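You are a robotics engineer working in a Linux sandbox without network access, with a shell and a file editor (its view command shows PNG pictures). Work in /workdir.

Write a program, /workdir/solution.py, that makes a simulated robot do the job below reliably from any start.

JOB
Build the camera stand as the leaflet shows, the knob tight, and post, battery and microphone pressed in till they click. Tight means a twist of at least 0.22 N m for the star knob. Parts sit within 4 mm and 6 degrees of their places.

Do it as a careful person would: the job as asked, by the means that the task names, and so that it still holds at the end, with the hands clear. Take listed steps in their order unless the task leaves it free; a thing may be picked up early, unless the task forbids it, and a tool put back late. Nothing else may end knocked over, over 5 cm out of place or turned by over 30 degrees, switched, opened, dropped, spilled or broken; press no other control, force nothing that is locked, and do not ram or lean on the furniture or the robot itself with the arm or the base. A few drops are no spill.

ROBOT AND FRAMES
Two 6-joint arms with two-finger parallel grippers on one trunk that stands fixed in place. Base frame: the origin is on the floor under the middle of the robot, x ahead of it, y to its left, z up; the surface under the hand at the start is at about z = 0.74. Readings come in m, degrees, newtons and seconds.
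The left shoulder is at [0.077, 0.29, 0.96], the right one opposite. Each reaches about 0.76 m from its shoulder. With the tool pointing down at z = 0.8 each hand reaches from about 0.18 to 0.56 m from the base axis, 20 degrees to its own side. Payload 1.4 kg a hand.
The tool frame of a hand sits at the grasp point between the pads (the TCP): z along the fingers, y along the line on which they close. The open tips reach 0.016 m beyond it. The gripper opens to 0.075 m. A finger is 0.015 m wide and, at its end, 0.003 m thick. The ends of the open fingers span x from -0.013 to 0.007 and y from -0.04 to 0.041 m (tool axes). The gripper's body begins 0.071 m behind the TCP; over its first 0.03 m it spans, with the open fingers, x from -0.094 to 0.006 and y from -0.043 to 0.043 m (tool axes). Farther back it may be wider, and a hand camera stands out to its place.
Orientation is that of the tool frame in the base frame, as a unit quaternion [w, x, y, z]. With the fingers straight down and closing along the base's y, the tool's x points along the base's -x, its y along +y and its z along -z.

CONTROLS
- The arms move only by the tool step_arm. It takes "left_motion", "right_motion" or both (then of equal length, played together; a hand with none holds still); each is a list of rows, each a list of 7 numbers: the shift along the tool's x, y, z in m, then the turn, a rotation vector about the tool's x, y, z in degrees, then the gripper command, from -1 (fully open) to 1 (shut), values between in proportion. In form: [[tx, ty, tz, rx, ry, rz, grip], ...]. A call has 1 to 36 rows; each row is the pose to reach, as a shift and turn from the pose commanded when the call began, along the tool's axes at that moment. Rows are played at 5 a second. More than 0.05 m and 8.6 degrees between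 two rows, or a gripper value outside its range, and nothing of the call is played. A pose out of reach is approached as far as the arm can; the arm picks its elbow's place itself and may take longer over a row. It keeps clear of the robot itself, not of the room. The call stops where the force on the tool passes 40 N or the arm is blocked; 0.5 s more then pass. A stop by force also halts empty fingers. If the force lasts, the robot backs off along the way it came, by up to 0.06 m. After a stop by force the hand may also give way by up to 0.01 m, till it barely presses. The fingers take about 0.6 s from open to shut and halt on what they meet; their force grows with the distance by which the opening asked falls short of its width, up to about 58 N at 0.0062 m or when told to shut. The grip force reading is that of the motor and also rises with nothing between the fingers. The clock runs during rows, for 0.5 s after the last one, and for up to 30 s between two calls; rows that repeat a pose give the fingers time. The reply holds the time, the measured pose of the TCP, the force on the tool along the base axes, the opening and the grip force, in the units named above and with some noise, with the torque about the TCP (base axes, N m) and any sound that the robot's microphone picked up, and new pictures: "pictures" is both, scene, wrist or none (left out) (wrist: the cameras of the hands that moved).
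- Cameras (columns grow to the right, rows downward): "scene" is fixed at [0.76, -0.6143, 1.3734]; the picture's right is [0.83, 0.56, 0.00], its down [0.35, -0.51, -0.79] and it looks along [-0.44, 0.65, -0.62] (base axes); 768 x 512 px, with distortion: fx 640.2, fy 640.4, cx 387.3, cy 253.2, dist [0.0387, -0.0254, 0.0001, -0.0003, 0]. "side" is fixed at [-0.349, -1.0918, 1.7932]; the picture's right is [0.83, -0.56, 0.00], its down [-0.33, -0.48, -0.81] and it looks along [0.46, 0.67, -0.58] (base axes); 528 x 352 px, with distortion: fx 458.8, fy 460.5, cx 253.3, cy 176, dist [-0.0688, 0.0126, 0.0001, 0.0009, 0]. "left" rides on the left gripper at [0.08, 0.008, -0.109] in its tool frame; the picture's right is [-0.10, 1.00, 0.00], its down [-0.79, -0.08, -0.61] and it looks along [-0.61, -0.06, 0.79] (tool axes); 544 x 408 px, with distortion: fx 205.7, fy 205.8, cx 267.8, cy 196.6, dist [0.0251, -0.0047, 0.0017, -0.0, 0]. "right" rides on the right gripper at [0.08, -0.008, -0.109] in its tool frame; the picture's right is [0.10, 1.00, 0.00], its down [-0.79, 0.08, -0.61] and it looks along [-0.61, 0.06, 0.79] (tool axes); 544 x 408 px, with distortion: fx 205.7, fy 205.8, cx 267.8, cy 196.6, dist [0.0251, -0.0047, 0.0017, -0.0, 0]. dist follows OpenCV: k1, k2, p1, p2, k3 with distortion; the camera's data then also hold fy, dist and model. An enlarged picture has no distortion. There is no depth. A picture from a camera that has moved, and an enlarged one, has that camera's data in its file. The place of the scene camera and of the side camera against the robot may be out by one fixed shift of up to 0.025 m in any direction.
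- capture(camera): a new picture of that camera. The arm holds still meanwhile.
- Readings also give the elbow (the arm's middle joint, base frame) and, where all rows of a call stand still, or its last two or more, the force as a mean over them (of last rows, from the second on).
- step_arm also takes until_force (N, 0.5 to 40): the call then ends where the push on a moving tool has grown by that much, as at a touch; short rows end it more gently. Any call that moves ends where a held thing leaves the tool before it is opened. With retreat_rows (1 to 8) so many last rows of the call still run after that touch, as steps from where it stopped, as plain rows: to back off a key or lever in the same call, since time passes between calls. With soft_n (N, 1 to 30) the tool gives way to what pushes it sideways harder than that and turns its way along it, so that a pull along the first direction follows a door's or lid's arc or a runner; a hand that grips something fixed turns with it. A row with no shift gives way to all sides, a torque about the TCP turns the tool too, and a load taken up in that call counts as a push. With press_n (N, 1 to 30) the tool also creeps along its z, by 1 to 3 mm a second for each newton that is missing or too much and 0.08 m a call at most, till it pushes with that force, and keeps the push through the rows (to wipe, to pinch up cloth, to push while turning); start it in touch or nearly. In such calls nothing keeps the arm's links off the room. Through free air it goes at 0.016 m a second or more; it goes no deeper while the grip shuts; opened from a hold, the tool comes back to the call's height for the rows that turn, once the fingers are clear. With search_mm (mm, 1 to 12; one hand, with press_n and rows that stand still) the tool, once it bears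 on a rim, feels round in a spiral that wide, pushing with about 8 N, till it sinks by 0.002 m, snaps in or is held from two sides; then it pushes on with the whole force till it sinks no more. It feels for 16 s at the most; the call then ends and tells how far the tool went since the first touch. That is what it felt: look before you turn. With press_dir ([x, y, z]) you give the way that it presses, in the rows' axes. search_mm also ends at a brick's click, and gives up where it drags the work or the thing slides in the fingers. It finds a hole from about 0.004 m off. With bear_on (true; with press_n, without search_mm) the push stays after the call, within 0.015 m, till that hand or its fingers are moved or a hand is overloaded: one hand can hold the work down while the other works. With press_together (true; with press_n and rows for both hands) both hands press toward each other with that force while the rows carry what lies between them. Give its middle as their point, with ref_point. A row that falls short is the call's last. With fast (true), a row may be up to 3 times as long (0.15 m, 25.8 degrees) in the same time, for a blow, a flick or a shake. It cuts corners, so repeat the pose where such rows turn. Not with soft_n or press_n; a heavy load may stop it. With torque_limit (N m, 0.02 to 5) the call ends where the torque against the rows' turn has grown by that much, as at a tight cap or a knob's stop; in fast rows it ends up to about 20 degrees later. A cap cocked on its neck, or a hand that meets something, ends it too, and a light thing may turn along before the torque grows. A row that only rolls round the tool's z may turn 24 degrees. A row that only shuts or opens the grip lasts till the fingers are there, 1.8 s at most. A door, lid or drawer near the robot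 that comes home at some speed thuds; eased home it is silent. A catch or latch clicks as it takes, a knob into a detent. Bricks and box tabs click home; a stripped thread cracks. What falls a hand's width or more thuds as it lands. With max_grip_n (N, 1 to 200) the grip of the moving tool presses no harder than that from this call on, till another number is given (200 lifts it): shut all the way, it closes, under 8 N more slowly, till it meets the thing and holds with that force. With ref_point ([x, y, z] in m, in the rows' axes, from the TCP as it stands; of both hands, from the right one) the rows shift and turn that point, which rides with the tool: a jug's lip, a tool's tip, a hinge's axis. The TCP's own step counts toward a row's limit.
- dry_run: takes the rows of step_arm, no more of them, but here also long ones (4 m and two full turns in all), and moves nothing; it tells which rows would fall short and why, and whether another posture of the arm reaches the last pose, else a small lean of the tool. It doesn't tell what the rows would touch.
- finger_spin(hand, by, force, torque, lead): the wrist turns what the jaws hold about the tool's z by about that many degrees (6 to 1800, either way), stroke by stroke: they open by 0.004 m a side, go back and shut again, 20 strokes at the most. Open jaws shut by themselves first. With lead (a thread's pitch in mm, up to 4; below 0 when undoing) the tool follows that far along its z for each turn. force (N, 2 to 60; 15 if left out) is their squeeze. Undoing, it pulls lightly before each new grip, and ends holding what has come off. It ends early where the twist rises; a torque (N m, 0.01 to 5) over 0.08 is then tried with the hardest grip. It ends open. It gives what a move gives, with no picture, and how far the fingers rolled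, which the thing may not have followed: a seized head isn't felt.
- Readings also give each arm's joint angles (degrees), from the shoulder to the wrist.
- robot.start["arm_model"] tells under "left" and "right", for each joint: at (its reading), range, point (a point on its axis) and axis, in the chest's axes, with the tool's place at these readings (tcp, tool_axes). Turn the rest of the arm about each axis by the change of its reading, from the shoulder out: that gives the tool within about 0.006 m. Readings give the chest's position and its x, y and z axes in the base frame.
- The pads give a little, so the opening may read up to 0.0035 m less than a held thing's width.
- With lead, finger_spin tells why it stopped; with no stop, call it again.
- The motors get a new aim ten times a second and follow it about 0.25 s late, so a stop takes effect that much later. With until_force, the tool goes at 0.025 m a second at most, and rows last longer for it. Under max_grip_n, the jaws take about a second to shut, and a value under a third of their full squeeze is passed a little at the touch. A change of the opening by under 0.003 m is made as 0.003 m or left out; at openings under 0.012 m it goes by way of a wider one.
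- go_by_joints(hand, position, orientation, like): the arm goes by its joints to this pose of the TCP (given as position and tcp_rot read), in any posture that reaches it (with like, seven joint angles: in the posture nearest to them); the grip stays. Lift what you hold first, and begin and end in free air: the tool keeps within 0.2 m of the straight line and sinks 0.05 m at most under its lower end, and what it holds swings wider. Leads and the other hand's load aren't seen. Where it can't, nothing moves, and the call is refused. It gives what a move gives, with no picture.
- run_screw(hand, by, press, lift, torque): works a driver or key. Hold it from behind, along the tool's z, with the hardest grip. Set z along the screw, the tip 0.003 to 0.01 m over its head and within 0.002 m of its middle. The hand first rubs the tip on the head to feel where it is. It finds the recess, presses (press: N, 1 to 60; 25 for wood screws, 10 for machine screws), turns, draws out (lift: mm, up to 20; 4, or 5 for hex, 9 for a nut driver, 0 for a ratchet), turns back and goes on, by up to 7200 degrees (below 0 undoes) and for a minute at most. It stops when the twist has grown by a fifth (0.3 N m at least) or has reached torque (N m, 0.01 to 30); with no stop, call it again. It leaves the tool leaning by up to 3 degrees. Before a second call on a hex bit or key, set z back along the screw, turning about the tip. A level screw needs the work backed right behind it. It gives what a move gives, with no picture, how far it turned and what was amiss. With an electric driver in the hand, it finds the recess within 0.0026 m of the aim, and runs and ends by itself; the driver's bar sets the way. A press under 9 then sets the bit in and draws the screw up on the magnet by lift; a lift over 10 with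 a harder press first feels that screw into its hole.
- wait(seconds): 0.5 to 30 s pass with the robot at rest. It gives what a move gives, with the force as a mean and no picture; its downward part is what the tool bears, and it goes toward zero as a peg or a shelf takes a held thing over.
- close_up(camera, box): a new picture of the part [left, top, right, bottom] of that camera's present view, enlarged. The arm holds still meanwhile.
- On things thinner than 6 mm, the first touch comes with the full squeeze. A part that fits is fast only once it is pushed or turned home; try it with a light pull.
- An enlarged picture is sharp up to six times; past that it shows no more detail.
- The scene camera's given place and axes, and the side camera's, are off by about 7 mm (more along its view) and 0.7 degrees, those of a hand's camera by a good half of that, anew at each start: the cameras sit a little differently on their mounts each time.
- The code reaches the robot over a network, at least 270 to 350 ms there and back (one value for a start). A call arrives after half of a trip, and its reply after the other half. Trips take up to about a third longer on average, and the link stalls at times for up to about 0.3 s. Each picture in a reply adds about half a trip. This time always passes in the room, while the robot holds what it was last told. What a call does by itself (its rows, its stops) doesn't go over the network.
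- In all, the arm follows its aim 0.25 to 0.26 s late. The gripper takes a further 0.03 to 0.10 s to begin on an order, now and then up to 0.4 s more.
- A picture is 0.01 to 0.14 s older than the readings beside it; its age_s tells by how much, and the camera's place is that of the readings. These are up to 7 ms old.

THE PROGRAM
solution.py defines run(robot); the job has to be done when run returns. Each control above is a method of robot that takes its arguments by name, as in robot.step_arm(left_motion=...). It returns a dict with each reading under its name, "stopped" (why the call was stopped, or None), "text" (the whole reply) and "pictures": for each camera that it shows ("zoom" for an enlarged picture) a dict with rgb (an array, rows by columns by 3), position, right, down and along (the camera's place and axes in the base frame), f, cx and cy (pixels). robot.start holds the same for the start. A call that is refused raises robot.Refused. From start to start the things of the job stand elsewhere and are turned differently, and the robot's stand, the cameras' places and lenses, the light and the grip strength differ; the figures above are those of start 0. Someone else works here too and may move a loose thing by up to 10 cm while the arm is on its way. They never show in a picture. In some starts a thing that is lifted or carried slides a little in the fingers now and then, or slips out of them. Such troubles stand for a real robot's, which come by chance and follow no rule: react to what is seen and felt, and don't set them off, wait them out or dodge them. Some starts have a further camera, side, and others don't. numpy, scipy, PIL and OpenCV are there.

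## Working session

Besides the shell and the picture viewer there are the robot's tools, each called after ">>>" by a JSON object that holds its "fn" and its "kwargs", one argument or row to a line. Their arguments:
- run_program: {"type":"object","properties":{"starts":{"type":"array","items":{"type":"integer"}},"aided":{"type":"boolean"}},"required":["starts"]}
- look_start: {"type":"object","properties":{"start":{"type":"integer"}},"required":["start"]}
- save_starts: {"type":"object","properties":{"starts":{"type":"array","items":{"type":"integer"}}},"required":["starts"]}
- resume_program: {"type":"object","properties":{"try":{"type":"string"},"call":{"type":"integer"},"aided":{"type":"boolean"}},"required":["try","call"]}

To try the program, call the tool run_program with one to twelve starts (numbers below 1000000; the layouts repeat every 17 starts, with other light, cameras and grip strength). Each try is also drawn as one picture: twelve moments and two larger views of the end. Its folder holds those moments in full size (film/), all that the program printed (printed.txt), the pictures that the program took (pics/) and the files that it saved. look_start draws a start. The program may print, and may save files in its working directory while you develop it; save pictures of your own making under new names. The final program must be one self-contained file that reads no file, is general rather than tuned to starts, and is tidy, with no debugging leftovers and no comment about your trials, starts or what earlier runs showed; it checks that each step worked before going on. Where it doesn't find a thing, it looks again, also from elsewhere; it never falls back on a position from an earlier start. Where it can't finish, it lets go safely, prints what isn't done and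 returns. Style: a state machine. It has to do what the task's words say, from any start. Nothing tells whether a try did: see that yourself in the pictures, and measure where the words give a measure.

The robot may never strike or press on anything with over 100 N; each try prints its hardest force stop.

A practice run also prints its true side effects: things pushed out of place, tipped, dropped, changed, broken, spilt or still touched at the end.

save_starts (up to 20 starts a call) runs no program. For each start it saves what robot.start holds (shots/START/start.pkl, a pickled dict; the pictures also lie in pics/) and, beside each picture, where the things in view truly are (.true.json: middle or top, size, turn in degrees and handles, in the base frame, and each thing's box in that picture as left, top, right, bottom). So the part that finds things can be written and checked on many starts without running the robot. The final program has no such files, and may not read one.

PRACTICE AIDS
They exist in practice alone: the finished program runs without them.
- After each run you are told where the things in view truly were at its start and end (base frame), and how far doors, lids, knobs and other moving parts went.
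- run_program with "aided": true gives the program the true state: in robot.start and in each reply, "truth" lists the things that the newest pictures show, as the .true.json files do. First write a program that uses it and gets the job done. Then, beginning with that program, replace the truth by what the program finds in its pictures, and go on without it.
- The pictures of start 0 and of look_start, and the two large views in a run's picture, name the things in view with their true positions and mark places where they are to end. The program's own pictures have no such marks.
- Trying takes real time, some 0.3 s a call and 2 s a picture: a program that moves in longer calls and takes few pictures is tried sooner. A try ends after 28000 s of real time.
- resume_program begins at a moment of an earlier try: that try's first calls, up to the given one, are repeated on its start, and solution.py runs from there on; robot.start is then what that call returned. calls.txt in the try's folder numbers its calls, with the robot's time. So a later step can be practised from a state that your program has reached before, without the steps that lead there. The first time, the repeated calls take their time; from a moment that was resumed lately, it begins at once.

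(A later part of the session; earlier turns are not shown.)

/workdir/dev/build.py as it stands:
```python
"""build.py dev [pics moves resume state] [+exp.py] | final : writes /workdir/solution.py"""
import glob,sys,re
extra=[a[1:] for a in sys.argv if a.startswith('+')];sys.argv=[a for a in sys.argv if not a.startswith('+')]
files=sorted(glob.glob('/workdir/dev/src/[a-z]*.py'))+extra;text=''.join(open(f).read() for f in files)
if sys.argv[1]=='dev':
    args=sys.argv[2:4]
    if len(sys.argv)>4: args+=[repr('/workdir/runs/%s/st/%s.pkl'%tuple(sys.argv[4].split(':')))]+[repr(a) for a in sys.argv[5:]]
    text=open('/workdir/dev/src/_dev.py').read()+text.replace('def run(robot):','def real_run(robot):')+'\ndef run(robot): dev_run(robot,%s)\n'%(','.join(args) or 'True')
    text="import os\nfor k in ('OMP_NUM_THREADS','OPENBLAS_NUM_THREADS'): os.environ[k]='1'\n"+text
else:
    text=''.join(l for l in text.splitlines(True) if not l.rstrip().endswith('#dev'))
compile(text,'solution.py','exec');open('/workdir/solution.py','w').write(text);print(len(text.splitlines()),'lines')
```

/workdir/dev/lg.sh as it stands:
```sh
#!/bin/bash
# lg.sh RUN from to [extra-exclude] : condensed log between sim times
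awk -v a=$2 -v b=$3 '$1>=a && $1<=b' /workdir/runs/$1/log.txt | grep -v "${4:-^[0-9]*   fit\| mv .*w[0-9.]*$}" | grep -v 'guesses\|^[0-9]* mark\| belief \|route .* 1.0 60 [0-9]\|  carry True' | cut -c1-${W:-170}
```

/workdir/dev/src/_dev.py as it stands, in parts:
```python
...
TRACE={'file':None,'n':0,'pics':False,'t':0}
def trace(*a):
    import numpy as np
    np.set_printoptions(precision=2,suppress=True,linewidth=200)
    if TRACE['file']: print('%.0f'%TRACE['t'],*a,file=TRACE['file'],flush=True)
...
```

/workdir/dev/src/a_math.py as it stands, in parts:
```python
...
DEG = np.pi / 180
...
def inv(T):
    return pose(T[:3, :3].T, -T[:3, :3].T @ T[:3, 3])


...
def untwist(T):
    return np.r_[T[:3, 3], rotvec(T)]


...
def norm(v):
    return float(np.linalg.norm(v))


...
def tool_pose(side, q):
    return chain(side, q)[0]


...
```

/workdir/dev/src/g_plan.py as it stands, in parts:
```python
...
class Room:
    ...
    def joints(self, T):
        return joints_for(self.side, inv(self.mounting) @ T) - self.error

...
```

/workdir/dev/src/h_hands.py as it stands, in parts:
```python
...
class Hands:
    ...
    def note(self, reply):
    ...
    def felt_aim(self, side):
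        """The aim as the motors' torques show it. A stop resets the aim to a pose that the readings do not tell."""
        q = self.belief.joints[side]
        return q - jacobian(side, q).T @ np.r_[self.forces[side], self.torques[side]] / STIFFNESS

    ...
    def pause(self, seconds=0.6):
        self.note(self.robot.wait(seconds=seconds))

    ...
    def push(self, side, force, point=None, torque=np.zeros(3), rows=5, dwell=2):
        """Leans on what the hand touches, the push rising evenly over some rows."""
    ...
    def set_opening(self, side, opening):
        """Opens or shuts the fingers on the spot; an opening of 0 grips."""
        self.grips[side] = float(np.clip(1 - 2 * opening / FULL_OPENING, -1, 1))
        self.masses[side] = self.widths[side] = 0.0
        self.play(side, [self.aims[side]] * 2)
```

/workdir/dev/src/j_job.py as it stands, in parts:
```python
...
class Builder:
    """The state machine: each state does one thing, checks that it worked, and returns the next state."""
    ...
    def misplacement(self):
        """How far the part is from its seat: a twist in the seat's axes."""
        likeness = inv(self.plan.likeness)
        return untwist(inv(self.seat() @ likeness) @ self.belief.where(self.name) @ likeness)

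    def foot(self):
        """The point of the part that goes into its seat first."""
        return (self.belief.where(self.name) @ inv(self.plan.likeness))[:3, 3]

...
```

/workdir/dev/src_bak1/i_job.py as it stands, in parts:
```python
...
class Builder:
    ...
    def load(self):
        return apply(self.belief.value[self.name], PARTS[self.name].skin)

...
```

```bash
cd /workdir; cat dev/src/c_parts.py; for s in 0 1 4 5 7 8; do echo "--- $s"; grep 'seated\|MISHAP\|cpu' runs/014_start$s/log.txt | cut -c1-150; done
```

```text
# --------------------------------------------------- the parts, measured in mm

def plate_shape():
    s = Shape(3)
    s.box(0, 0, 200, 140, 0, 12, 3.0)
    grid = rectangle(23, -12, 85.3, 85.3)
    for k in range(4):
        s.edge((*grid[k], 12.2), (*grid[k - 1], 12.2), Z, Z)
    s.step = 1.5
    s.frame(-75, 0, (38, 38), (24.8, 24.8), 12, 40, 0.5)
    s.rod(78, 50, 11, 12, 31.5)
    s.circle(78, 50, 3.2, 31.5, (-1, 0), (0, 1))
    return s.done()


def block_shape():
    s = Shape(3)
    s.frame(0, 32.5, (52, 65), (28, 28), 0, 34, ends=(1,))
    s.box(0, -32.5, 52, 65, 0, 28, ends=(1,))
    s.outline(rectangle(0, 0, 52, 130), 0, 1, 1.0, ends=(0,))
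    s.outline(rectangle(0, -32.5, 8.8, 8.8)[::-1], 27, 28, 0.3, ends=(1,))
    return s.done()


def post_shape():
    s = Shape()
    s.box(0, 0, 24, 24, 0, 100)
    s.box(0, 0, 16, 16, 100, 166)
    s.step = 1
    s.turned(0, 0, [(3.8, 166), (3.8, 177.5), (2, 180)], (0, 2))
    return s.done()


def spacer_shape():
    s = Shape(1.5)
    s.frame(0, 0, (28, 28), (16.7, 16.7), 0, 28)
    return s.done()


def hub_and_bar(end):
    s = Shape(1.5)
    s.frame(0, 0, (30, 30), (16.7, 16.7), 0, 20)
    s.step = 2
    for y in (-1, 1):
        for z, normal in ((0, -Z), (11.6, Z)):
            s.edge((16, 8 * y, z), (end - 1, 8 * y, z), y * Y, normal, 1.0)
    s.block((15, end), (-8, 8), (0, 11.6))
    return s


def lamp_shape():
    s = hub_and_bar(65)
    for radius, out in ((45, 1), (27, -1)):
        s.circle(110, 0, radius - 0.4 * out, 11, (out, 0), (0, 1))
        s.circle(110, 0, radius - 0.4 * out, 0.4, (out, 0), (0, -1))
    for k in range(12):
        s.solid([(110 + r * np.cos(a), r * np.sin(a), z)
                 for a in (k * np.pi / 6, (k + 1) * np.pi / 6) for r in (28.2, 44.6) for z in (0, 11)])
    return s.done()


def arm_shape():
    s = hub_and_bar(77)
    s.frame(110.5, 0, (66, 56), (58.2, 48.1), 0, 18)
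    s.outline(rectangle(110.5, 0, 48, 39.5)[::-1], 2, 3, 0.3, ends=(1,))
    for g in (-0.5, 0.5):
        s.block((110.5 + 48 * g, 110.5 + 58.2 * g), (-24, 24), (0, 3))
        s.block((81.5, 139.5), (39.5 * g, 48 * g), (0, 3))
    return s.done()


def knob_shape():
    s = Shape(1.5)
    s.rod(0, 0, 11.5, 0, 14.5, rims=(0,))
    star = [(20, 17.9, 16, 17.9)[k % 4] * rz(k * np.pi / 12)[:2, 0] for k in range(24)]
    s.outline(star, 14.5, 26, 0, uprights=False)
    for k in range(6):
        R = rz(k * np.pi / 3)
        s.edge(R @ [20, 0, 15.5], R @ [20, 0, 25], R @ rz(0.7) @ X, R @ rz(-0.7) @ X)
        lobe = [(0, 0)] + [star[(4 * k + j) % 24] for j in (-2, 0, 2)]
        s.solid([(x, y, z) for x, y in lobe for z in (14.5, 26)])
    return s.done()


def camera_shape():
    s = Shape()
    s.rod(0, 0, 17.7, 0, 22, rims=(0,))
    s.box(0, 0, 56, 46, 22, 73, 1.5)
    s.frame(0, 0, (50, 40), (43, 33), 73, 80, 0.6)
    return s.done()


def battery_shape():
    s = Shape(1.5)
    s.box(0, 0, 42, 32, 0, 20, 1.3)
    return s.done()


def microphone_shape():
    s = Shape(1.5)
    s.turned(0, 0, [(1.2, 0), (3, 1.5), (3, 18)], (0,))
    s.turned(0, 0, [(7.9, 18), (7.9, 62.5), (6, 66)], (0,))
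    s.turned(0, 0, [(7.5, 66), (12.7, 71.5), (12.7, 84), (11, 93), (5, 98)], (0, 4))
    return s.done()


class Part:
    """A thing of the kit. Lengths are given in mm and kept in m.

    tint: red over green and blue over green, then the least and most brightness, as logarithms against the table.
    ups: which of its directions point up when it rests on the table; the first is how it is laid out.
    turns, flips: its shape looks the same after 1/turns of a turn about z, and (flips) upside down.
    grips: (place, line of closing, width, drawback); a drawback of 3 or more serves only to fetch the part.
    host, seat: what it is mounted on, and where. It meets its close fit `tight` above the seat, and is free
    of the host `clear` above it. play: how it may sit in its seat (sideways, in height, leaning, turned).
    mark: (middle, half width, half height) of a face with print or a display.
    accent: some points of another colour, and its tint.
    """

    def __init__(self, shape, tint, mass=0.0, ups=(Z,), turns=1, flips=False, grips=(), host=None, seat=(0, 0, 0),
                 tight=0.0, clear=0.0, play=(0.3, 0.4, 1.5, 1.0), clicks=False, mark=None, accent=None):
        self.shape, self.tint, self.mass, self.host, self.clicks = shape, tint, mass, host, clicks
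        self.stands_out = np.hypot(*tint[:2]) > 0.2 or tint[3] < -0.3
        self.seat, self.tight, self.clear = shift(*np.array(seat) * MM), tight * MM, clear * MM
        self.play = spread(play[0], play[0], play[1], play[2], play[2], play[3])
        self.mark = None if mark is None else np.array(mark, float) * MM
        self.accent = accent and (np.array(accent[0]) * MM, accent[1])
        self.turns = [pose(rz(2 * np.pi * k / turns)) for k in range(turns)]
        self.flip = shift(*shape.middle) @ pose(rx(np.pi)) @ shift(*-shape.middle)
        self.likenesses = self.turns + [self.flip @ S for S in self.turns] * flips
        self.goals = [S for S in self.likenesses if mark is None or norm(apply(S, self.mark[0]) - self.mark[0]) < MM]
        self.grips = [(np.array(at) * MM, np.array(line, float), width * MM, cost) for at, line, width, cost in grips]
        self.rests = [self.resting(up) for up in ups]
        self.skin = self.surface_points()

    def resting(self, up):
        """Its pose on a table at height 0 with this direction up, and its centre of mass over the origin."""
        R = Rotation.align_vectors([Z, X], [unit(up), np.cross(Y + 0.01 * Z, up)], [1, 1e-6])[0].as_matrix()
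        T = pose(R, -R @ self.shape.centre)
        return shift(z=-apply(T, self.shape.corners)[:, 2].min()) @ T

    def surface_points(self):
        """Points on its edges and through its body, some 7 mm apart."""
        low, high = self.shape.corners.min(0), self.shape.corners.max(0)
        grid = np.stack(np.meshgrid(*[np.arange(a + 3 * MM, b, 9 * MM) for a, b in zip(low, high)]), -1).reshape(-1, 3)
        points = np.vstack([self.shape.corners, self.shape.point, grid[self.shape.distance(grid) < 0]])
        return points[np.unique(np.floor(points / (7 * MM)), axis=0, return_index=True)[1]]


BAR_GRIPS = [((0, 0, 11), Y, 30, 0), ((0, 0, 15), Y, 30, 0.2), ((29, 0, 6), Y, 16, 0.4), ((50, 0, 6), Y, 16, 1.0), ((0, 0, 17), X, 30, 1.0)]
RING_GRIPS = [(110 * X + 36 * rz(a)[:, 0] + 6 * Z, rz(a)[:, 0], 18, 3) for a in np.arange(-6, 7) * np.pi / 8]
TRAY_GRIPS = [((110, 0, 10), Y, 56, 3), ((110, 0, 15), X, 66, 4)]
PARTS = {
    "plate": Part(plate_shape(), (-0.04, 0.06, -3.0, -0.45)),
    "block": Part(block_shape(), (0.19, -0.27, -1.4, 0.3)),
    "post": Part(post_shape(), (-0.02, 0.03, -1.2, 0.4), 0.12, (X, Z), turns=4, host="plate", seat=(-75, 0, 12),
                 tight=28, clear=28, play=(0.15, 0.3, 0.2, 0.7), clicks=True,
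                 grips=[((0, 0, 125), Y, 16, 0), ((0, 0, 150), Y, 16, 0.3), ((0, 0, 80), Y, 24, 0.2)]),
    "lamp": Part(lamp_shape(), (-0.01, 0.02, -0.4, 1.0), 0.06, (Z, (-0.06, 0, -1)), host="post", seat=(0, 0, 100), tight=66, clear=80,
                 grips=BAR_GRIPS + RING_GRIPS),
    "spacer": Part(spacer_shape(), (0.17, -0.85, -1.8, 0.3), 0.02, (Z, X), turns=4, flips=True, host="post",
                   seat=(0, 0, 120), tight=46, clear=60, grips=[((0, 0, 14), Y, 28, 0), ((0, 0, 19), Y, 28, 0.15)]),
    "arm": Part(arm_shape(), (-0.25, 0.35, -2.5, -0.3), 0.05,
                (Z, (-0.02, 0, -1), (0.14, 1, 0), (0.14, -1, 0)), host="post", seat=(0, 0, 148), tight=18, clear=32,
                grips=BAR_GRIPS + TRAY_GRIPS),
    "knob": Part(knob_shape(), (0.82, -0.04, -2.0, 0.0), 0.02, (Z, -Z, (0, 1, 0.43)), turns=6, host="post", seat=(0, 0, 168),
                 tight=12, clear=12, play=(0.3, 8, 0.7, 90), grips=[((0, 0, 20), Y, 38.5, 0)]),
    "camera": Part(camera_shape(), (-0.03, 0.07, -2.2, 0.1), 0.12, (Z, X, Y, -Z), turns=2, host="arm", seat=(110.5, 0, -19),
                   tight=15, clear=37, play=(0.7, 0.6, 0.7, 1.3), grips=[((0, 0, 55), Y, 46, 0), ((0, 0, 55), X, 56, 0.1)],
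                   mark=((0, -23, 47.5), (23, 0, 0), (0, 0, 21))),
    "battery": Part(battery_shape(), (-0.38, -0.16, -1.9, 0.0), 0.05, (Z, X, Y), turns=2, flips=True, host="camera",
                    seat=(0, 0, 73), tight=7, clear=7, clicks=True,
                    grips=[((0, 0, z), *across, (z - 13) / 15) for z in (13, 15.5, 18) for across in ((Y, 32), (X, 42))],
                    mark=((0, 0, 20), (17, 0, 0), (0, 12, 0))),
    "microphone": Part(microphone_shape(), (-0.02, 0.04, -3.0, -0.45), 0.03, ((1, 0, 0.075),), turns=24, host="plate",
                       seat=(78, 50, 13.5), tight=18, clear=18, play=(0.3, 1, 1, 90), clicks=True,
                       accent=([(0, 0, 4), (0, 0, 8), (0, 0, 12), (0, 0, 15)], (0.16, -0.48, -1.3, 0.6)),
                       grips=[((0, 0, 40), Y, 16, 0), ((0, 0, 53), Y, 16, 0.1), ((0, 0, 78), Y, 25, 0.6)]),
}
TABLE_TINT = (0.0, 0.0, -0.75, 1.5)
STEPS = ["post", "lamp", "spacer", "arm", "knob", "camera", "battery", "microphone"]
POST_IN_BLOCK = shift(0, 32.5 * MM, 8 * MM)


# ------------------------------------------------------- the robot's own shape

FULL_OPENING = 0.075
FINGER = [(15, -5, 7, 2.5, 2.7), (0, -17.3, 7, 3, 5.5), (-12, -25, 7, 3, 7.6), (-48, -51, 7.2, 4, 22.5),
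          (-69, -94, 7.2, 6, 27)]    # z, back and front x, thickness at the back and at the front


def add_finger(s, sign, gap):
    def at(x, y, z):
        return x, sign * (y + gap), z
    s.edge(at(7, 0.3, 13.6), at(7, 1.9, 13.6), X, Z - 0.9 * X, count=8)
    s.edge(at(6.7, 3, 14), at(6.8, 7.6, -12.1), X, sign * Y - X, count=25)
    s.edge(at(6.8, 7.6, -12.1), at(7.2, 23.3, -50.5), X, sign * Y - X, count=30)
    back = [at(-6.7, 0, 12), at(-17.3, 0, 0), at(-30, 0, -20), at(-44, 0, -40)]
    for a, b in zip(back, back[1:]):
        s.edge(a, b, -sign * Y, -X, count=12)
    for pair in zip(FINGER, FINGER[1:]):
        s.solid([at(x, y, z) for z, x0, x1, y0, y1 in pair for x, y in ((x1, 0), (x1, y1), (x0, 0), (x0, y0))])
    return s


def hand_shape():
    s = Shape()
    s.block((-94, 10), (-48, 48), (-101, -66))
    s.rod(-44, 0, 34, -215, -101)
    s.block((-96, -70), (-20, 20), (-128, -101))
    return s.done()


def rod_shape(radius, length):
    s = Shape()
    s.rod(0, 0, radius, -radius / 2, length + radius / 2)
    return s.done()


def finger_balls():
    """Balls (x, y, z, radius) that fill a shut finger on the +y side."""
    levels, balls = np.array(FINGER[::-1]), []
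    for z in (14.5, 10, 5, 0, -6, -13, -21, -30, -40, -51, -62):
        x0, x1, y0, y1 = (np.interp(z, levels[:, 0], levels[:, k]) for k in range(1, 5))
        for t in np.linspace(0, 1, int((x1 - x0) / (5 + y1 / 3)) + 2):
            radius = (y0 + t * (y1 - y0)) / 2
            balls.append((x0 + radius + t * (x1 - x0 - 2 * radius), radius, z, radius))
    return np.array(balls) * MM


OPEN_FINGERS = add_finger(add_finger(Shape(), -1, 37.5), 1, 37.5).done()
FINGERS = {sign: add_finger(Shape(), sign, 0).done() for sign in (-1, 1)}
HAND, LINK, WRIST, STALK = hand_shape(), rod_shape(38, 260), rod_shape(48, 74), rod_shape(16, 105)
FINGER_BALLS = finger_balls()
HAND_BALLS = np.array([(x, y, -85, 16) for x in (-80, -55, -30, -8) for y in (-32, 0, 32)]
                      + [(x, y, -76, 6) for x in (-89, -45, 1) for y in (-40, -20, 0, 20, 40)]
                      + [(-44, 0, z, 32) for z in (-112, -140, -168, -195)] + [(-82, 0, -112, 20)]
                      + [(x, 0, -113, 10) for x in (5, 25, 45, 62)] + [(87, y, -117, 20) for y in (-7, 7)]) * MM
--- 0
83 seated post [-1.1  -0.15  0.89] [-0.18  0.53 -0.11]
113 !! MISHAP the hand does not get to the lamp
172 seated lamp [ 0.02 -0.07  0.83] [-0.94  1.81  0.38]
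224 seated spacer [-0.8  -0.37  0.61] [ 0.29  0.54 -0.54]
247 !! MISHAP stopped in row 6 (right hand): the held thing left the tool; the commanded pose is now the measured one
361 seated arm [-0.7  -0.08  1.37] [ 0.35  1.66 -0.  ]
414 seated knob [-0.94 -0.8   7.34] [0.25 0.12 0.06]
778 seated camera [0.16 0.38 0.54] [-0.04  0.03  0.25]
850 seated battery [0.05 0.41 2.22] [ 0.45  0.53 -0.04]
873 !! MISHAP the microphone is not where it was
966 !! MISHAP the fingers did not close on the microphone as planned
1125 !! MISHAP no way to take the microphone
1142 !! MISHAP no way to take the microphone
1158 !! MISHAP no way to take the microphone
1173 !! MISHAP no way to take the microphone
1173 cpu 191 real 1821 rss 351
--- 1
53 !! MISHAP the hand does not get to the post
109 seated post [-0.28  0.12  0.57] [ 0.01  0.01 -0.08]
136 !! MISHAP the hand does not get to the lamp
163 !! MISHAP the hand does not get to the lamp
197 !! MISHAP the hand does not get to the lamp
318 seated lamp [-1.04 -0.45 -0.36] [ 0.22  2.18 -0.44]
372 seated spacer [-0.5  -0.07  0.55] [ 0.22  1.86 -0.02]
445 seated arm [ 0.06 -0.15  0.88] [ 0.32  2.01 -0.42]
492 seated knob [ 0.26 -1.13  7.64] [0.04 0.14 0.05]
789 !! MISHAP the camera is not where it was
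857 seated camera [0.2  0.69 1.49] [ 0.62 -0.14 -0.03]
916 seated battery [-0.36  0.29  0.85] [0.44 0.75 0.3 ]
1085 seated microphone [0.91 0.02 0.18] [-0.36 -0.47 -0.65]
1090 cpu 104 real 1672 rss 362
--- 4
105 !! MISHAP stopped in row 6 (left hand): the arm was blocked; the commanded pose is now the measured one
156 !! MISHAP stopped in row 6 (left hand): the arm was blocked; the commanded pose is now the measured one
162 !! MISHAP stopped in row 13 (left hand): the arm was blocked; the commanded pose is now the measured one
171 !! MISHAP stopped in row 7 (left hand): the arm was blocked; the commanded pose is now the measured one
219 !! MISHAP stopped in row 6 (left hand): the arm was blocked; the commanded pose is now the measured one
220 !! MISHAP out of reach
220 cpu 34 real 365 rss 347
--- 5
106 seated post [-0.01  0.04  1.83] [-0.07  0.04 -0.6 ]
179 seated lamp [-0.95  0.48  1.3 ] [-0.35  1.89 -0.08]
243 seated spacer [-0.51 -0.17  0.25] [-1.54  2.04  0.29]
302 seated arm [ 0.04 -0.09 -0.14] [ 0.36  2.1  -0.08]
353 seated knob [ 0.61 -0.02  6.26] [-0.06  0.45  0.29]
711 seated camera [ 2.12 -0.01  2.59] [ 0.32 -0.01 -0.56]
768 seated battery [0.04 0.54 1.6 ] [-1.11  0.57  0.48]
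877 seated microphone [1.05 0.14 0.03] [-0.52 -0.63  0.56]
884 cpu 81 real 1363 rss 354
--- 7
87 seated post [ 0.05 -0.    0.99] [ 0.01 -0.19  0.17]
98 !! MISHAP the lamp is not where it was
176 seated lamp [-0.4   0.12  0.76] [ 1.28  2.17 -0.42]
238 seated spacer [ 0.74 -0.1   1.87] [-0.44 -0.9   0.15]
297 seated arm [-0.27  0.02 -0.97] [-0.31  2.44 -0.21]
349 seated knob [-0.86  0.35  6.47] [-0.35 -0.71 -0.27]
855 seated camera [-0.59  0.75  2.33] [ 0.35 -0.53  0.23]
912 seated battery [-1.08 -0.05  2.22] [-0.13  1.83  0.42]
1043 seated microphone [ 0.1   0.04 -0.14] [ 0.04 -0.1  -0.91]
1052 cpu 93 real 1640 rss 346
--- 8
238 seated post [-0.17  0.17  0.51] [-0.17  0.02  0.15]
436 !! MISHAP the lamp does not go in
583 !! MISHAP the lamp does not go in
736 !! MISHAP the lamp does not go in
808 seated lamp [-1.56  0.07  3.24] [-1.05  2.17 -0.32]
808 !! MISHAP no way to take the spacer
815 !! MISHAP no way to take the spacer
822 !! MISHAP no way to take the spacer
827 !! MISHAP no way to take the spacer
833 !! MISHAP no way to take the spacer
840 !! MISHAP no way to take the spacer
840 cpu 173 real 1577 rss 361
```

```bash
cd /workdir; W=200 dev/lg.sh 014_start4 0 221 '^[0-9]*   fit' | head -120
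```

```text
0 == survey None call 0
0 fingers left 0.87
0 fingers right 0.78
18     mv l 10 [ 291.1  248.3 1038.4] lead [-0.1  -0.19  0.44 -0.51 -0.03 -0.18] felt [-0.1  0.4  0.3  3.5  1.1 -0. ] F [ 1.3 -1.4  2.2] w75.0
20     mv r 10 [ 290.4 -257.9 1030.6] lead [ 0.3   0.01  0.35 -0.71  0.27  0.32] felt [-0.4  0.2  0.2  3.1  0.3 -0.8] F [1.  0.9 2. ] w75.0
20 fingers left 0.74
20 fingers right 0.87
20 == next_step None call 16
20 == look_ahead post call 16
20 plan lamp 1 False ('left', 4.85, np.float64(0.03), [-7.0, 0.0, 24.0], 'skew', 0, 'tilt', 37, [0.42, 0.02])
20 plan spacer 2 False ('right', 1.09, np.float64(0.028), [-4.0, 0.0, 26.0], 'skew', 0, 'tilt', 22, None)
20 plan arm 3 False ('left', 3.67, np.float64(0.03), [-1.0, 0.0, 19.0], 'skew', 0, 'tilt', 0, [0.41, 0.05])
20 plan knob 4 False ('right', 2.08, np.float64(0.0385), [-3.0, -6.0, 25.0], 'skew', 0, 'tilt', 45, None)
20 plan camera 5 False ('right', 0.39, np.float64(0.046), [-2.0, 0.0, 63.0], 'skew', 0, 'tilt', 7, None)
20 plan battery 6 False ('right', 1.14, np.float64(0.042), [0.0, 2.0, 29.0], 'skew', 0, 'tilt', 7, None)
20 plan microphone 7 False ('left', 5.86, np.float64(0.016), [8.0, 0.0, 51.0], 'skew', 0, 'tilt', 12, [0.32, 0.18])
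20 == choose post call 16
20 plan post 0 False ('left', 3.21, np.float64(0.016), [-0.0, -4.0, 124.0], 'skew', 0, 'tilt', 60, None)
32     mv r 8 [ 270.  -228.7 1146.4] lead [ 0.17  0.03 -0.28  0.17  0.36  0.19] felt [-0.  -0.2  0.  -1.  -1.   0.2] F [ 0.4 -0.9 -1.2] w75.0
32 == approach post call 17
34     mv l 2 [ 289.4  247.5 1039.4] lead [-0.08  0.03  0.27 -0.41 -0.14 -0.18] felt [ 0.  -0.  -0.2  0.7  0.3  0.2] F [ 0.1 -0.4  0.1] w30.7
37     mv l 11 [500.1 210.7 897.3] lead [ 0.21  0.58  0.43 -0.95  0.25 -0.  ] felt [-0.1 -0.2 -0.   2.5 -0.5  0.1] F [0.4 0.2 1.4] w30.7
42     mv l 8 [531.7 207.  882.7] lead [-0.24  0.4  -0.05 -0.9  -0.36 -0.15] felt [ 0.2 -0.3 -0.2 -0.3  0.2  0.1] F [-1.9  0.2  0.6] w30.7
45     mv l 9 [555.2 210.8 869.5] lead [ 0.06  0.31 -0.34 -0.25 -0.04 -0.03] felt [-0.1 -0.2  0.2 -0.4  0.1  0.2] F [-1.2  0.   0.5] w30.7
45 pick miss [1.25 1.52 0.84] [ 0.1  -0.03 -0.09]
47     mv l 5 [535.7 211.4 882.3] lead [ 0.27 -0.23 -0.16  0.2   0.34  0.25] felt [-0.3  0.1  0.4  0.7 -0.1 -0.3] F [ 1.8 -0.5 -0.7] w30.7
50     mv l 9 [554.1 206.9 870.6] lead [-0.19  0.28 -0.33 -0.32 -0.67 -0.23] felt [ 0.2 -0.2  0.1 -0.7  0.4  0.3] F [-1.8  0.2  0.6] w30.7
50 pick miss [ 1.42 -2.28 -0.54] [-0.17  0.1   0.29]
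53     mv l 5 [537.9 210.1 884.2] lead [ 0.09 -0.38  0.05  0.33 -0.16  0.32] felt [-0.2  0.1 -0.1 -0.4  0.6 -0.4] F [ 0.8 -0.5 -0.9] w30.7
55     mv l 9 [555.1 207.2 872.7] lead [-0.01  0.43 -0.3  -0.23  0.01 -0.27] felt [ 0.  -0.5 -0.2 -1.6 -0.3  0.2] F [-2.5  0.5  0.3] w30.7
55 pick miss [-1.08 -1.66 -0.57] [ 0.48 -0.08 -0.1 ]
55 == grasp post call 32
58     mv l 2 [555.3 208.  872.8] lead [-0.05  0.43 -0.25 -0.31 -0.21 -0.27] felt [ 0.  -0.5 -0.2 -1.4  0.1  0.3] F [-2.3  0.3  0.2] w15.8
58 grasped 0.0158 0.016
60     mv l 9 [551.5 208.7 907.6] lead [ 0.1  -1.16 -1.11 -1.35  0.22  0.02] felt [-0.1 -0.1  0.1 -2.4  0.2  0. ] F [-0.2  0.  -3.6] w15.8
60 == carry post call 34
60 plan post 0 False ('left', 2.41, np.float64(0.016), [0.0, -4.0, 125.0], 'skew', 0, 'tilt', 59, None)
69     mv l 29 [ 387.3 -239.6  911. ] lead [ 0.    0.16 -1.21 -0.92 -1.24 -0.26] felt [ 0.3 -0.5  1.1  1.1 -0.2  0.4] F [ 1.  -0.3 -0.9] w15.8
69 == align post call 38
69 misplaced [ 2.08  0.56 32.99] [ 0.21 -0.66  0.46] sigma [0.31 0.27 0.58] [True, True, True] [None, True, True]
74     mv l 4 [ 386.2 -239.7  917.1] lead [-0.14 -1.39 -0.23 -1.51 -0.99 -0.23] felt [ 0.8  1.1  0.9  8.7 -2.9  2. ] F [ 5.6 -6.2 -1.3] w15.8
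76     mv l 9 [ 386.2 -239.2  908.1] lead [-0.03 -1.37 -0.01 -2.04 -0.78 -0.11] felt [ 0.1  0.6 -0.4  1.3 -0.4  0.1] F [ 0.5 -0.4 -1.7] w15.8
76 misplaced [ 0.81  1.83 30.93] [ 0.35 -0.47  0.03] sigma [0.21 0.19 0.43] [True, True, True] [None, True, True]
76 == insert post call 46
81     mv l 8 [ 385.9 -239.9  903.6] lead [ 0.08 -0.88 -0.06 -2.04 -0.39 -0.37] felt [ 0.5  0.8  0.2  3.4 -1.2  0.6] F [ 2.1 -1.  -0.1] w15.8
81 sunk [-2.    1.03 26.45] [ 2.09 -0.97 -0.09]
88     mv l 32 [ 386.3 -239.2  900. ] lead [ 0.07 -0.73 -1.11 -1.11 -0.69 -0.37] felt [-0.8 -0.6 -0.4 -6.5  2.6 -0.7] F [-4.4  4.2 -2.6] w15.8
88 wiggled [-0.97  0.47 22.85] [-4.37  4.18 -2.62]
91     mv l 10 [ 386.5 -239.4  883.2] lead [-0.04 -0.35 -0.53 -1.86 -0.65 -0.46] felt [ 0.1 -0.1  0.2  0.7  0.1  0.2] F [-0.1  0.2 -1.1] w15.8
91 home [-1.43  0.1   6.07] [-0.07  0.24 -1.06]
98     mv l 32 [ 386.6 -239.4  879.6] lead [-0.11 -0.72 -0.55 -1.65 -0.67 -0.36] felt [-0.  -0.1 -0.  -0.1  0.5  0.2] F [-0.4  0.3 -1.8] w15.8
98 == press post call 50
100     mv l 6 [ 386.9 -238.3  876.2] lead [-0.07  1.9   1.81  2.86  1.86 -0.04] felt [-0.3 -0.3 -1.3 -3.4  1.6 -0.5] F [-2.5  2.6  4.1] w15.8
100 push 7 [ 1.39  0.77 -1.01] [ 0.2  -0.25  0.32] [-2.53  2.57  4.07]
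102     mv l 6 [ 386.8 -236.9  874. ] lead [ 0.04  4.78  1.66  7.6   4.06 -0.05] felt [ 0.2 -0.5  1.1  0.  -0.6  0. ] F [ 0.9 -0.5  9.9] w15.8
102 push 12 [ 3.1   0.83 -3.15] [ 0.03 -0.44  0.49] [ 0.94 -0.49  9.89]
105     mv l 6 [ 386.2 -238.9  878.1] lead [ 0.08  6.32  3.81 10.41  6.57 -0.66] felt [-0.1 -0.3 -0.3 -1.9  0.2  0.3] F [-1.   1.5 14.3] w15.8 stopped in row 6 (left hand): the arm was blocked; the co
105 !! MISHAP stopped in row 6 (left hand): the arm was blocked; the commanded pose is now the measured one
105 == recover post call 53
110     mv l 13 [ 383.2 -245.  1022.3] lead [  1.1   10.71 -10.32  14.66   5.76  -2.84] felt [ -1.1 -11.9   9.6 -16.8  -7.2   2.8] F [ 0.5 -0.6 -2.7] w15.8
110 == carry post call 55
110 plan post 0 False ('left', 2.38, np.float64(0.016), [0.0, -4.0, 125.0], 'skew', 0, 'tilt', 74, None)
114     mv r 8 [ 270.8 -322.4 1039. ] lead [ 0.55  0.09  0.61 -0.55  0.5   0.83] felt [-0.6  0.1 -0.3  1.4 -0.1 -0.9] F [0.4 0.4 1.4] w75.0
117     mv l 9 [ 387.1 -246.1  963.5] lead [ 0.49  5.32 -4.22  4.64  2.33 -0.53] felt [ -0.9  -6.5   2.8 -11.7  -0.4  -0.6] F [-3.8  4.4 -2.8] w15.8
117 == align post call 60
117 misplaced [-19.41 -13.13  88.37] [-5.31  5.6  -1.84] sigma [0.28 0.25 0.41] [True, True, True] [None, True, True]
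122     mv l 7 [ 380.2 -241.7  939.2] lead [ 0.2   2.91 -2.73  0.45  2.2  -0.01] felt [-1.  -4.1  1.3 -8.3  0.2 -1.2] F [-4.7  4.6 -2.7] w15.8
126     mv l 17 [ 372.9 -240.3  911.9] lead [-0.5   1.84 -2.86 -1.13  1.81 -0.36] felt [ 0.5 -2.6  2.5  0.4 -2.5  0.4] F [ 0.3 -0.5 -1.7] w15.8
126 misplaced [-5.1  17.16 34.5 ] [ 1.32  0.3  -1.73] sigma [0.12 0.12 0.25] [True, True, True] [None, True, True]
130     mv l 5 [ 381.4 -238.2  916.6] lead [-0.41  1.86 -3.46 -0.49  1.74 -0.46] felt [ 0.1 -3.   2.5 -3.9 -1.4 -0.1] F [-2.   2.  -2.4] w15.8
133     mv l 9 [ 383.  -237.1  906. ] lead [-0.45  1.34 -2.02 -2.04  1.73 -0.29] felt [-0.  -2.3  1.  -2.9 -0.4 -0.4] F [-2.8  2.5 -1.8] w15.8
133 misplaced [ 1.84  6.6  29.9 ] [ 1.09 -0.34 -0.5 ] sigma [0.11 0.11 0.22] [True, True, True] [None, True, True]
137     mv l 4 [ 388.1 -237.7  918.5] lead [-0.24  0.01 -1.4  -2.68  1.33 -0.09] felt [ 0.8 -0.4  1.4  3.6 -2.8  0.5] F [ 1.9 -0.4 -0.9] w15.8
140     mv l 9 [ 389.4 -238.7  907.8] lead [-0.21  0.1  -1.34 -2.3   0.77  0.01] felt [ 0.5 -0.6  1.3  3.4 -2.3  0.3] F [ 1.7 -1.5 -1.4] w15.8
140 misplaced [ 2.07 -2.23 30.13] [-0.09 -0.44  0.25] sigma [0.11 0.11 0.21] [True, True, True] [None, True, True]
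140 == insert post call 78
144     mv l 8 [ 388.4 -238.7  901.7] lead [-0.23  0.4  -1.29 -2.28  0.77 -0.42] felt [ 0.3 -1.   1.   2.1 -1.8  0.5] F [ 0.8 -0.7 -1.5] w15.8
144 sunk [-0.14 -0.73 24.57] [ 0.77 -0.72 -1.46]
144 misplaced [-0.08 -0.25 24.26] [0.14 0.19 0.25] sigma [0.12 0.11 0.28] [True, True, True] [None, True, True]
150     mv l 10 [ 387.8 -238.6  882.6] lead [-0.2   1.05 -1.84 -2.06  0.84 -0.58] felt [ 0.  -1.6  1.4  0.1 -0.6  0.2] F [-0.8  0.6 -1. ] w15.8
150 home [-0.62 -0.37  5.5 ] [-0.82  0.64 -0.99]
150 == press post call 83
152     mv l 6 [ 387.4 -237.4  877.3] lead [-0.36  3.47 -0.68  3.66  3.42 -0.05] felt [ 0.4 -1.6  2.1  1.1 -2.2  0.4] F [ 1.1 -1.6  4.2] w15.8
152 push 7 [1.66 0.18 0.1 ] [-0.08 -0.07  0.52] [ 1.1  -1.62  4.2 ]
154     mv l 6 [ 387.1 -236.1  874.8] lead [-0.29  6.05  0.24  7.58  5.57 -0.2 ] felt [ 0.4 -1.7  2.7  1.7 -2.3  0.5] F [ 1.3 -1.9  9.8] w15.8
154 push 12 [ 3.33  0.33 -2.35] [-0.3  -0.29  0.71] [ 1.32 -1.86  9.77]
156     mv l 6 [ 387.3 -238.3  877.9] lead [-0.27  7.59  2.13 11.01  7.83 -0.87] felt [ 0.2 -1.8  1.7 -1.4 -1.5 -0.4] F [ 1.8 -2.2 14. ] w15.8 heard: snap stopped in row 6 (left hand): the arm was blo
156 !! MISHAP stopped in row 6 (left hand): the arm was blocked; the commanded pose is now the measured one
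156 == recover post call 86
162     mv l 13 [ 387.4 -231.3  887.9] lead [ -0.01   2.25 -12.76   8.36  -1.03  -0.73] felt [  0.5 -10.5   8.4 -18.9  -8.8   1.2] F [  6.   -6.2 -19.2] w15.8 stopped in row 13 (left hand): the arm wa
162 !! MISHAP stopped in row 13 (left hand): the arm was blocked; the commanded pose is now the measured one
162 == recover post call 88
167     mv l 12 [ 393.9 -230.5  873.9] lead [-0.24 -1.44 -9.61  9.93 -1.79 -4.12] felt [-2.1  3.1 12.1  1.2  8.3  2.5] F [  2.8 -12.4   2.8] w16.1
167 == carry post call 90
167   shifted post post
167   shifted post post
167 plan post 0 False ('left', 2.35, np.float64(0.016), [0.0, -8.0, 121.0], 'skew', 0, 'tilt', 61, None)
171     mv l 7 [ 394.9 -233.9  877.5] lead [ -0.19   0.91 -11.83  11.98  -1.82  -5.52] felt [-3.   1.2 13.8 -5.3  8.6  4.4] F [-1.1 -9.9  5. ] w15.8 stopped in row 7 (left hand): the arm was blocked; 
171 !! MISHAP stopped in row 7 (left hand): the arm was blocked; the commanded pose is now the measured one
171 == recover post call 93
176     mv l 11 [ 388.4 -236.   883.7] lead [-1.06 -1.38 -6.69  4.28  0.86 -0.17] felt [  2.1  -4.8   3.5 -10.5  -7.2   2.6] F [  5.2  -2.3 -15.4] w15.8
176 == carry post call 95
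176   shifted post post
176 plan post 0 False ('left', 2.49, np.float64(0.016), [0.0, -2.0, 132.0], 'skew', 0, 'tilt', 63, None)
180     mv l 6 [ 376.4 -239.   883.8] lead [-1.48 -0.54 -8.29  3.37 -0.23  0.59] felt [  1.5  -6.6   3.4 -18.   -2.9   1. ] F [ -1.2   4.2 -16.6] w15.8
180 == align post call 99
180   shifted post post
180   shifted plate plate
180 misplaced [-0.5   0.06  2.17] [ 0.17 -0.12  1.36] sigma [0.24 0.22 0.32] [True, True, True] [None, True, True]
180 == carry post call 102
180 plan post 0 False ('left', 2.36, np.float64(0.016), [0.0, -4.0, 125.0], 'skew', 0, 'tilt', 61, None)
188     mv l 6 [ 366.  -235.1  884.1] lead [ -1.63  -0.66 -10.64   5.99   0.51   1.13] felt [  2.1  -6.5   7.1 -10.3  -8.4   2.3] F [  5.1  -4.6 -18.5] w15.8
188 == align post call 106
188   shifted post post
188   shifted plate plate
188   shifted plate plate
188 misplaced [-1.81  1.09  4.56] [-0.46  0.64  0.93] sigma [0.33 0.32 0.36] [True, True, True] [None, True, True]
195     mv l 6 [ 357.2 -232.4  887.2] lead [ -1.87   0.48 -10.88   5.3    0.37   2.52] felt [  1.6  -7.5   6.7 -14.   -5.3  -0.3] F [  0.5  -0.3 -17.4] w15.8
199     mv l 16 [ 356.3 -235.1  882.7] lead [-2.22  0.19 -9.28  4.38  0.36  2.89] felt [ 2.5 -6.6  5.9 -9.1 -7.  -0. ] F [  3.4  -3.  -16.3] w15.8
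199   shifted post post
```

```bash
cd /workdir/dev; cat base.py | head -30; cat > b1.py <<'E'
from base import *
import pickle,glob
rows=[]
for f in sorted(glob.glob('/workdir/runs/01[1-4]_*/moves.pkl')):
    for m in pickle.load(open(f,'rb')):
        if len(m)<11: continue
        t,side,before,q,aim,n,mass,lean,state,felt,stopped=m
        if state!='press': continue
        D=untwist(inv(tool_pose(side,before))@tool_pose(side,aim)) if stopped else untwist(inv(tool_pose(side,q))@tool_pose(side,aim))
        l=np.degrees(aim-(before if stopped else q))
        if np.abs(l).max()>6: rows.append((np.abs(l).max(),f.split('/')[3],round(t),l.round(1),round(norm(D[:3])*1e3),round(norm(D[3:])/DEG),bool(stopped)))
for r in sorted(rows,key=lambda r:r[4]): print(*r[1:])
E
python3 b1.py
```

```text
import sys,glob,pickle,time,os
for f in sorted(glob.glob('/workdir/dev/src/*.py')): exec(compile(open(f).read(),f,'exec'))
np.set_printoptions(precision=2,suppress=True,linewidth=200)
sys.path.insert(0,'/workdir');from tile import tile
def true_pose(truth,n):
    t=[t for t in truth if t['name']==TRUE[n][0]]
    if not t: return None
    return pose(rz(t[0]['yaw']*DEG),t[0]['centre'])@shift(*-np.array(TRUE[n][1])*MM)
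def overlay(view,m,T,gamma=0.7,im=None):
    if im is None: im=np.ascontiguousarray((255*(view.rgb/255.)**gamma).astype(np.uint8))
    _,px,n,o=m.samples(T,3000)
    for p,k in zip(px,o): cv2.circle(im,tuple(np.round(p*16).astype(int)),14,(0,255,0) if k else (0,255,255),-1,cv2.LINE_AA,4)
    return im
def mount0(h):
    s=SIDE[h];R=np.array([[0.097*s,0.9953,0],[-0.7871,0.0767*s,-0.612],[-0.6091,0.0594*s,0.7909]]).T;u,_,v=np.linalg.svd(R);return pose(u@v,[0.08,-0.008*s,-0.109])
def plot(x,y,w=300,h=200,label=''):
    im=np.full((h,w,3),255,np.uint8);x=np.array(x,float);y=np.array(y,float)
    u=10+(x-x.min())/(np.ptp(x)+1e-9)*(w-20);v=h-14-(y-y.min())/(np.ptp(y)+1e-9)*(h-34)
    P=np.c_[u,v].round().astype(np.int32);cv2.polylines(im,[P],False,(120,120,255),1,cv2.LINE_AA)
    for p in P: cv2.circle(im,tuple(map(int,p)),2,(0,0,0),-1)
    cv2.putText(im,f'{label} y {y.min():.2f}..{y.max():.2f} x {np.ptp(x):.2f}',(25,12),0,.4,(200,0,0),1,cv2.LINE_AA);cv2.rectangle(im,(0,0),(w-1,h-1),(0,0,0))
    return im
import json
def shot(s):
    st=pickle.load(open(f'/workdir/shots/{s}/start.pkl','rb'));tr={}
    for f in glob.glob(f'/workdir/shots/{s}/pics/*.true.json'):
        for t in json.load(open(f))['things']: tr[t['name']]=t
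    return st,list(tr.values())
014_start0 841 [0.3 3.9 0.7 6.5 0.  0.1] 44 11 False
014_start7 1032 [-0.1  2.4  1.2 -2.8  9.5  0.2] 47 10 False
014_start1 97 [-0.   2.7  2.1  6.2 -1.4  0. ] 56 11 False
014_start0 843 [ 0.3  4.9  1.5  7.8 -0.3  0. ] 57 14 False
014_start7 1034 [-0.   3.3  1.8 -4.1 13.1  0.3] 63 13 False
014_start5 757 [-0.2  4.1  2.5  6.1 -2.8 -0.1] 65 13 False
014_start1 1075 [-0.   3.6  2.2  1.  10.1 -0.1] 70 12 False
014_start5 868 [-0.1  3.8  2.1  0.6 10.1 -0.2] 71 12 False
014_start1 909 [-0.1  6.3  4.   4.7 -1.4 -0.1] 75 15 False
014_start1 99 [-0.   3.6  3.1  8.3 -2.1 -0.1] 77 15 False
014_start7 1036 [-0.1  4.3  1.9 -4.7 16.4  0.2] 79 16 False
014_start8 229 [-0.1  4.6  3.3  6.3 -2.7  0.2] 82 14 False
014_start4 102 [ 0.   4.8  1.7  7.6  4.1 -0. ] 87 15 False
014_start5 759 [-0.1  5.7  3.1  8.4 -3.9 -0. ] 87 18 False
014_start4 154 [-0.3  6.1  0.2  7.6  5.6 -0.2] 92 15 False
014_start1 1077 [-0.1  4.9  2.7  1.6 13.7 -0.3] 93 16 False
014_start5 870 [-0.1  4.9  3.2  0.6 13.9 -0.4] 95 16 False
014_start7 79 [ 0.   6.3  4.2  6.   3.5 -0.2] 98 17 False
014_start1 101 [-0.   4.5  4.  10.9 -2.7  0. ] 99 20 False
014_start4 214 [-1.8  4.7  3.4  6.1  7.6  1.7] 99 18 False
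014_start8 231 [-0.   6.1  3.8  8.1 -3.4  0.4] 101 18 False
014_start5 761 [-0.1  6.6  4.7  9.9 -5.  -0.2] 107 22 False
014_start4 105 [ 0.   6.1  3.8  9.7  6.  -0.2] 123 20 True
014_start4 216 [-1.9  6.5  4.   7.9  9.6  1.6] 126 22 False
014_start4 156 [-0.3  7.4  2.5  9.7  7.5 -0.3] 129 21 True
014_start4 219 [-1.8  9.5  1.9 12.3 11.6  0.4] 153 27 True
```

```bash
cd /workdir; grep -h ' push \|snap' runs/014_start[01578]/log.txt | cut -c1-190 | sed 's/lead.*F \[/F [/' | awk '/snap/{print; next} /push/{print $1,$2,$3,$(NF-2),$(NF-1),$NF}' | grep -A1 snap | grep -v '^--' | cut -c1-120
```

```text
76     mv l 6 [398.1  -5.6 875.7] F [ 0.6 -1.  17.2] w15.5 heard: snap
76 push 20 0.63 -1.03 17.19]
843     mv r 6 [ 409.3 -117.9  984.8] F [ 1.1 -0.6 14.6] w40.7 heard: snap
843 push 16 1.08 -0.59 14.58]
101     mv l 6 [422.3 146.6 872.9] F [ 1.   1.2 15.6] w15.6 heard: snap
101 push 20 0.95 1.15 15.63]
909     mv l 6 [425.2  35.2 981.2] F [-1.2  0.  18.9] w40.8 heard: snap
909 push 20 [-1.22 0.04 18.91]
1077     mv r 6 [481.8 -21.9 793.5] F [ 4.6  1.8 15. ] w14.5 heard: snap
1077 push 16 4.65 1.83 15.05]
98     mv l 6 [477.6 113.4 875. ] F [ 0.4 -0.4 16.4] w15.5 heard: snap
98 push 20 0.37 -0.42 16.44]
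761     mv r 6 [460.8   3.9 977.1] F [ 0.2 -0.1 17.8] w40.9 heard: snap
761 push 20 0.24 -0.08 17.77]
870     mv r 6 [519.5 -54.4 796.7] F [ 0.5  0.9 14.8] w14.5 heard: snap
870 push 16 0.53 0.89 14.82]
79     mv l 6 [ 403.6 -100.6  874.4] F [-0.8  0.5 17.3] w15.7 heard: snap
79 push 20 [-0.83 0.52 17.31]
905     mv r 6 [402.2  -3.7 981.6] F [-1.7 -0.7 17.5] w30.8 heard: snap
905 push 20 [-1.7 -0.68 17.47]
1036     mv l 6 [359.5  51.6 796.5] F [ 0.7  0.1 18.3] w14.6 heard: snap
1036 push 20 0.68 0.13 18.27]
231     mv l 6 [494.6  18.1 876.4] F [-1.6  0.9 16.6] w15.6 heard: snap
231 push 20 [-1.6 0.91 16.57]
```

```bash
cd /workdir/dev; cat > x2.py <<'E'

def _say(self, tag):
    h, s = self.hands, self.side
    q = self.belief.joints[s]
    D = untwist(inv(tool_pose(s, q)) @ tool_pose(s, h.aims[s]))
    trace(tag, 'pos', (tool_pose(s, q)[:3, 3]*1e3).round(1), 'aim-q', np.degrees(h.aims[s]-q).round(1), 'felt-q', np.degrees(h.felt_aim(s)-q).round(1), 'lead %.0f' % (norm(D[:3])*1e3), 'F', h.forces[s], 'mis', self.misplacement()[3:]/DEG,
          [l for l in TRACE['reply']['text'].split('\n') if not l.startswith(('left_','right_','chest','time_s','stops so far','hardest')) and l.strip()])
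def _press(self):
    h, s = self.hands, self.side
    h.push(s, -12*Z, self.foot(), rows=4); _say(self, 'own12')
    for n in (18, 26):
        d = tool_pose(s, h.aims[s])[:3, :3].T @ -Z
        r = self.robot.step_arm(**{s+'_motion': [[0]*6+[1.0]]*12}, press_n=n, press_dir=d.tolist(), pictures='none')
        h.note(r); _say(self, 'press_n %d' % n)
        h.pause(); _say(self, ' wait')
        h.aims[s] = h.felt_aim(s)
    h.push(s, -2*Z, self.foot(), rows=6); h.pause(); _say(self, 'own2')
    def sync():
        q = self.belief.joints[s]; T = tool_pose(s, q); rep = TRACE['reply']
        r = self.robot.go_by_joints(hand=s, position=list(map(float, rep[s+'_position'])), orientation=list(map(float, rep[s+'_tcp_rot'])), like=list(map(float, rep[s+'_joint angles'])))
        h.note(r); h.aims[s] = q; _say(self, 'gbj'); h.pause(); _say(self, ' wait')
    sync()
    try:
        for f in np.arange(12, 22, 0.5):
            h.push(s, -f*Z, self.foot(), rows=2 if f > 12 else 6, dwell=3); _say(self, 'own%.1f' % f)
    except Mishap: _say(self, 'stop')
    h.pause(); _say(self, ' wait')
    h.aims[s] = h.felt_aim(s)
    h.set_opening(s, 0.035); h.pause(); _say(self, 'open')
    sync()
    return None
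Builder.press = _press
E
python3 build.py dev False False 014_start4:50 +x2.py
```

```text
2687 lines
```

>>> {"fn": "resume_program", "kwargs": {
  "try": "014_start4",
  "call": 50
}}

```text
start 4: the program ran to its end; ended at 134 s after 19 calls; force stops 0; side effects: none; picture: runs/015_start4/film.png
truly, at the start (base frame, m): stand plate middle [0.402, -0.168, 0.76], turned 77.0 degrees; ring lamp middle [0.592, -0.033, 0.75], turned -76.0 degrees; square spacer middle [0.465, 0.12, 0.754], turned -59.0 degrees; camera arm middle [0.373, 0.301, 0.75], turned 15.0 degrees; video camera middle [0.561, -0.214, 0.78], turned -92.0 degrees; square post middle [0.556, 0.211, 0.838], turned -90.0 degrees; star knob middle [0.56, 0.137, 0.753], turned 65.0 degrees; camera battery middle [0.31, 0.033, 0.75], turned -74.0 degrees; microphone middle [0.563, 0.279, 0.75], turned 130.0 degrees; post block middle [0.523, 0.211, 0.757], turned -90.0 degrees; swap box lid flap middle [0.44, -0.348, 0.741], turned to 0.0 degrees (shut 90.0, open 0.0); swap box left lid wing middle [0.324, -0.451, 0.741], turned to 0.0 degrees (shut 90.0, open 0.0)
truly, at the end (base frame, m): stand plate middle [0.402, -0.169, 0.76], turned 77.0 degrees; ring lamp middle [0.592, -0.033, 0.75], turned -76.0 degrees; square spacer middle [0.465, 0.12, 0.754], turned -59.0 degrees; camera arm middle [0.373, 0.301, 0.75], turned 15.0 degrees; video camera middle [0.561, -0.214, 0.78], turned -92.0 degrees; square post middle [0.385, -0.242, 0.842], turned 167.0 degrees; star knob middle [0.56, 0.137, 0.753], turned 65.0 degrees; camera battery middle [0.31, 0.033, 0.75], turned -74.0 degrees; microphone middle [0.563, 0.279, 0.75], turned 130.0 degrees; swap box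 lid flap middle [0.44, -0.348, 0.741], turned to 0.0 degrees (shut 90.0, open 0.0); swap box left lid wing middle [0.324, -0.451, 0.741], turned to 0.0 degrees (shut 90.0, open 0.0); swap box lid middle [0.44, -0.454, 0.741], turned to 0.0 degrees (shut 90.0, open 0.0); swap box right lid wing middle [0.556, -0.451, 0.741], turned to 0.0 degrees (shut 90.0, open 0.0); swap box back wall middle [0.44, -0.565, 0.741], turned to -0.0 degrees (shut 90.0, open 0.0); swap box right back ear middle [0.566, -0.566, 0.741], turned to 0.0 degrees (shut 90.0, open 0.0)
truly, parts that move: swap box lid flap turns from 90 (shut) to 0 (open) degrees: 0 at the start, 0 to 0 on the way, 0 at the end; swap box left lid wing turns from 90 (shut) to 0 (open) degrees: 0 at the start, 0 to 0 on the way, 0 at the end; swap box lid turns from 90 (shut) to 0 (open) degrees: 0 at the start, 0 to 0 on the way, 0 at the end; swap box left back ear turns from 90 (shut) to 0 (open) degrees: 0 at the start, 0 to 0 on the way, 0 at the end; swap box right lid wing turns from 90 (shut) to 0 (open) degrees: 0 at the start, 0 to 0 on the way, 0 at the end; swap box back wall turns from 90 (shut) to 0 (open) degrees: -0 at the start, -0 to -0 on the way, -0 at the end; swap box right back ear turns from 90 (shut) to 0 (open) degrees: 0 at the start, 0 to 0 on the way, 0 at the end
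```

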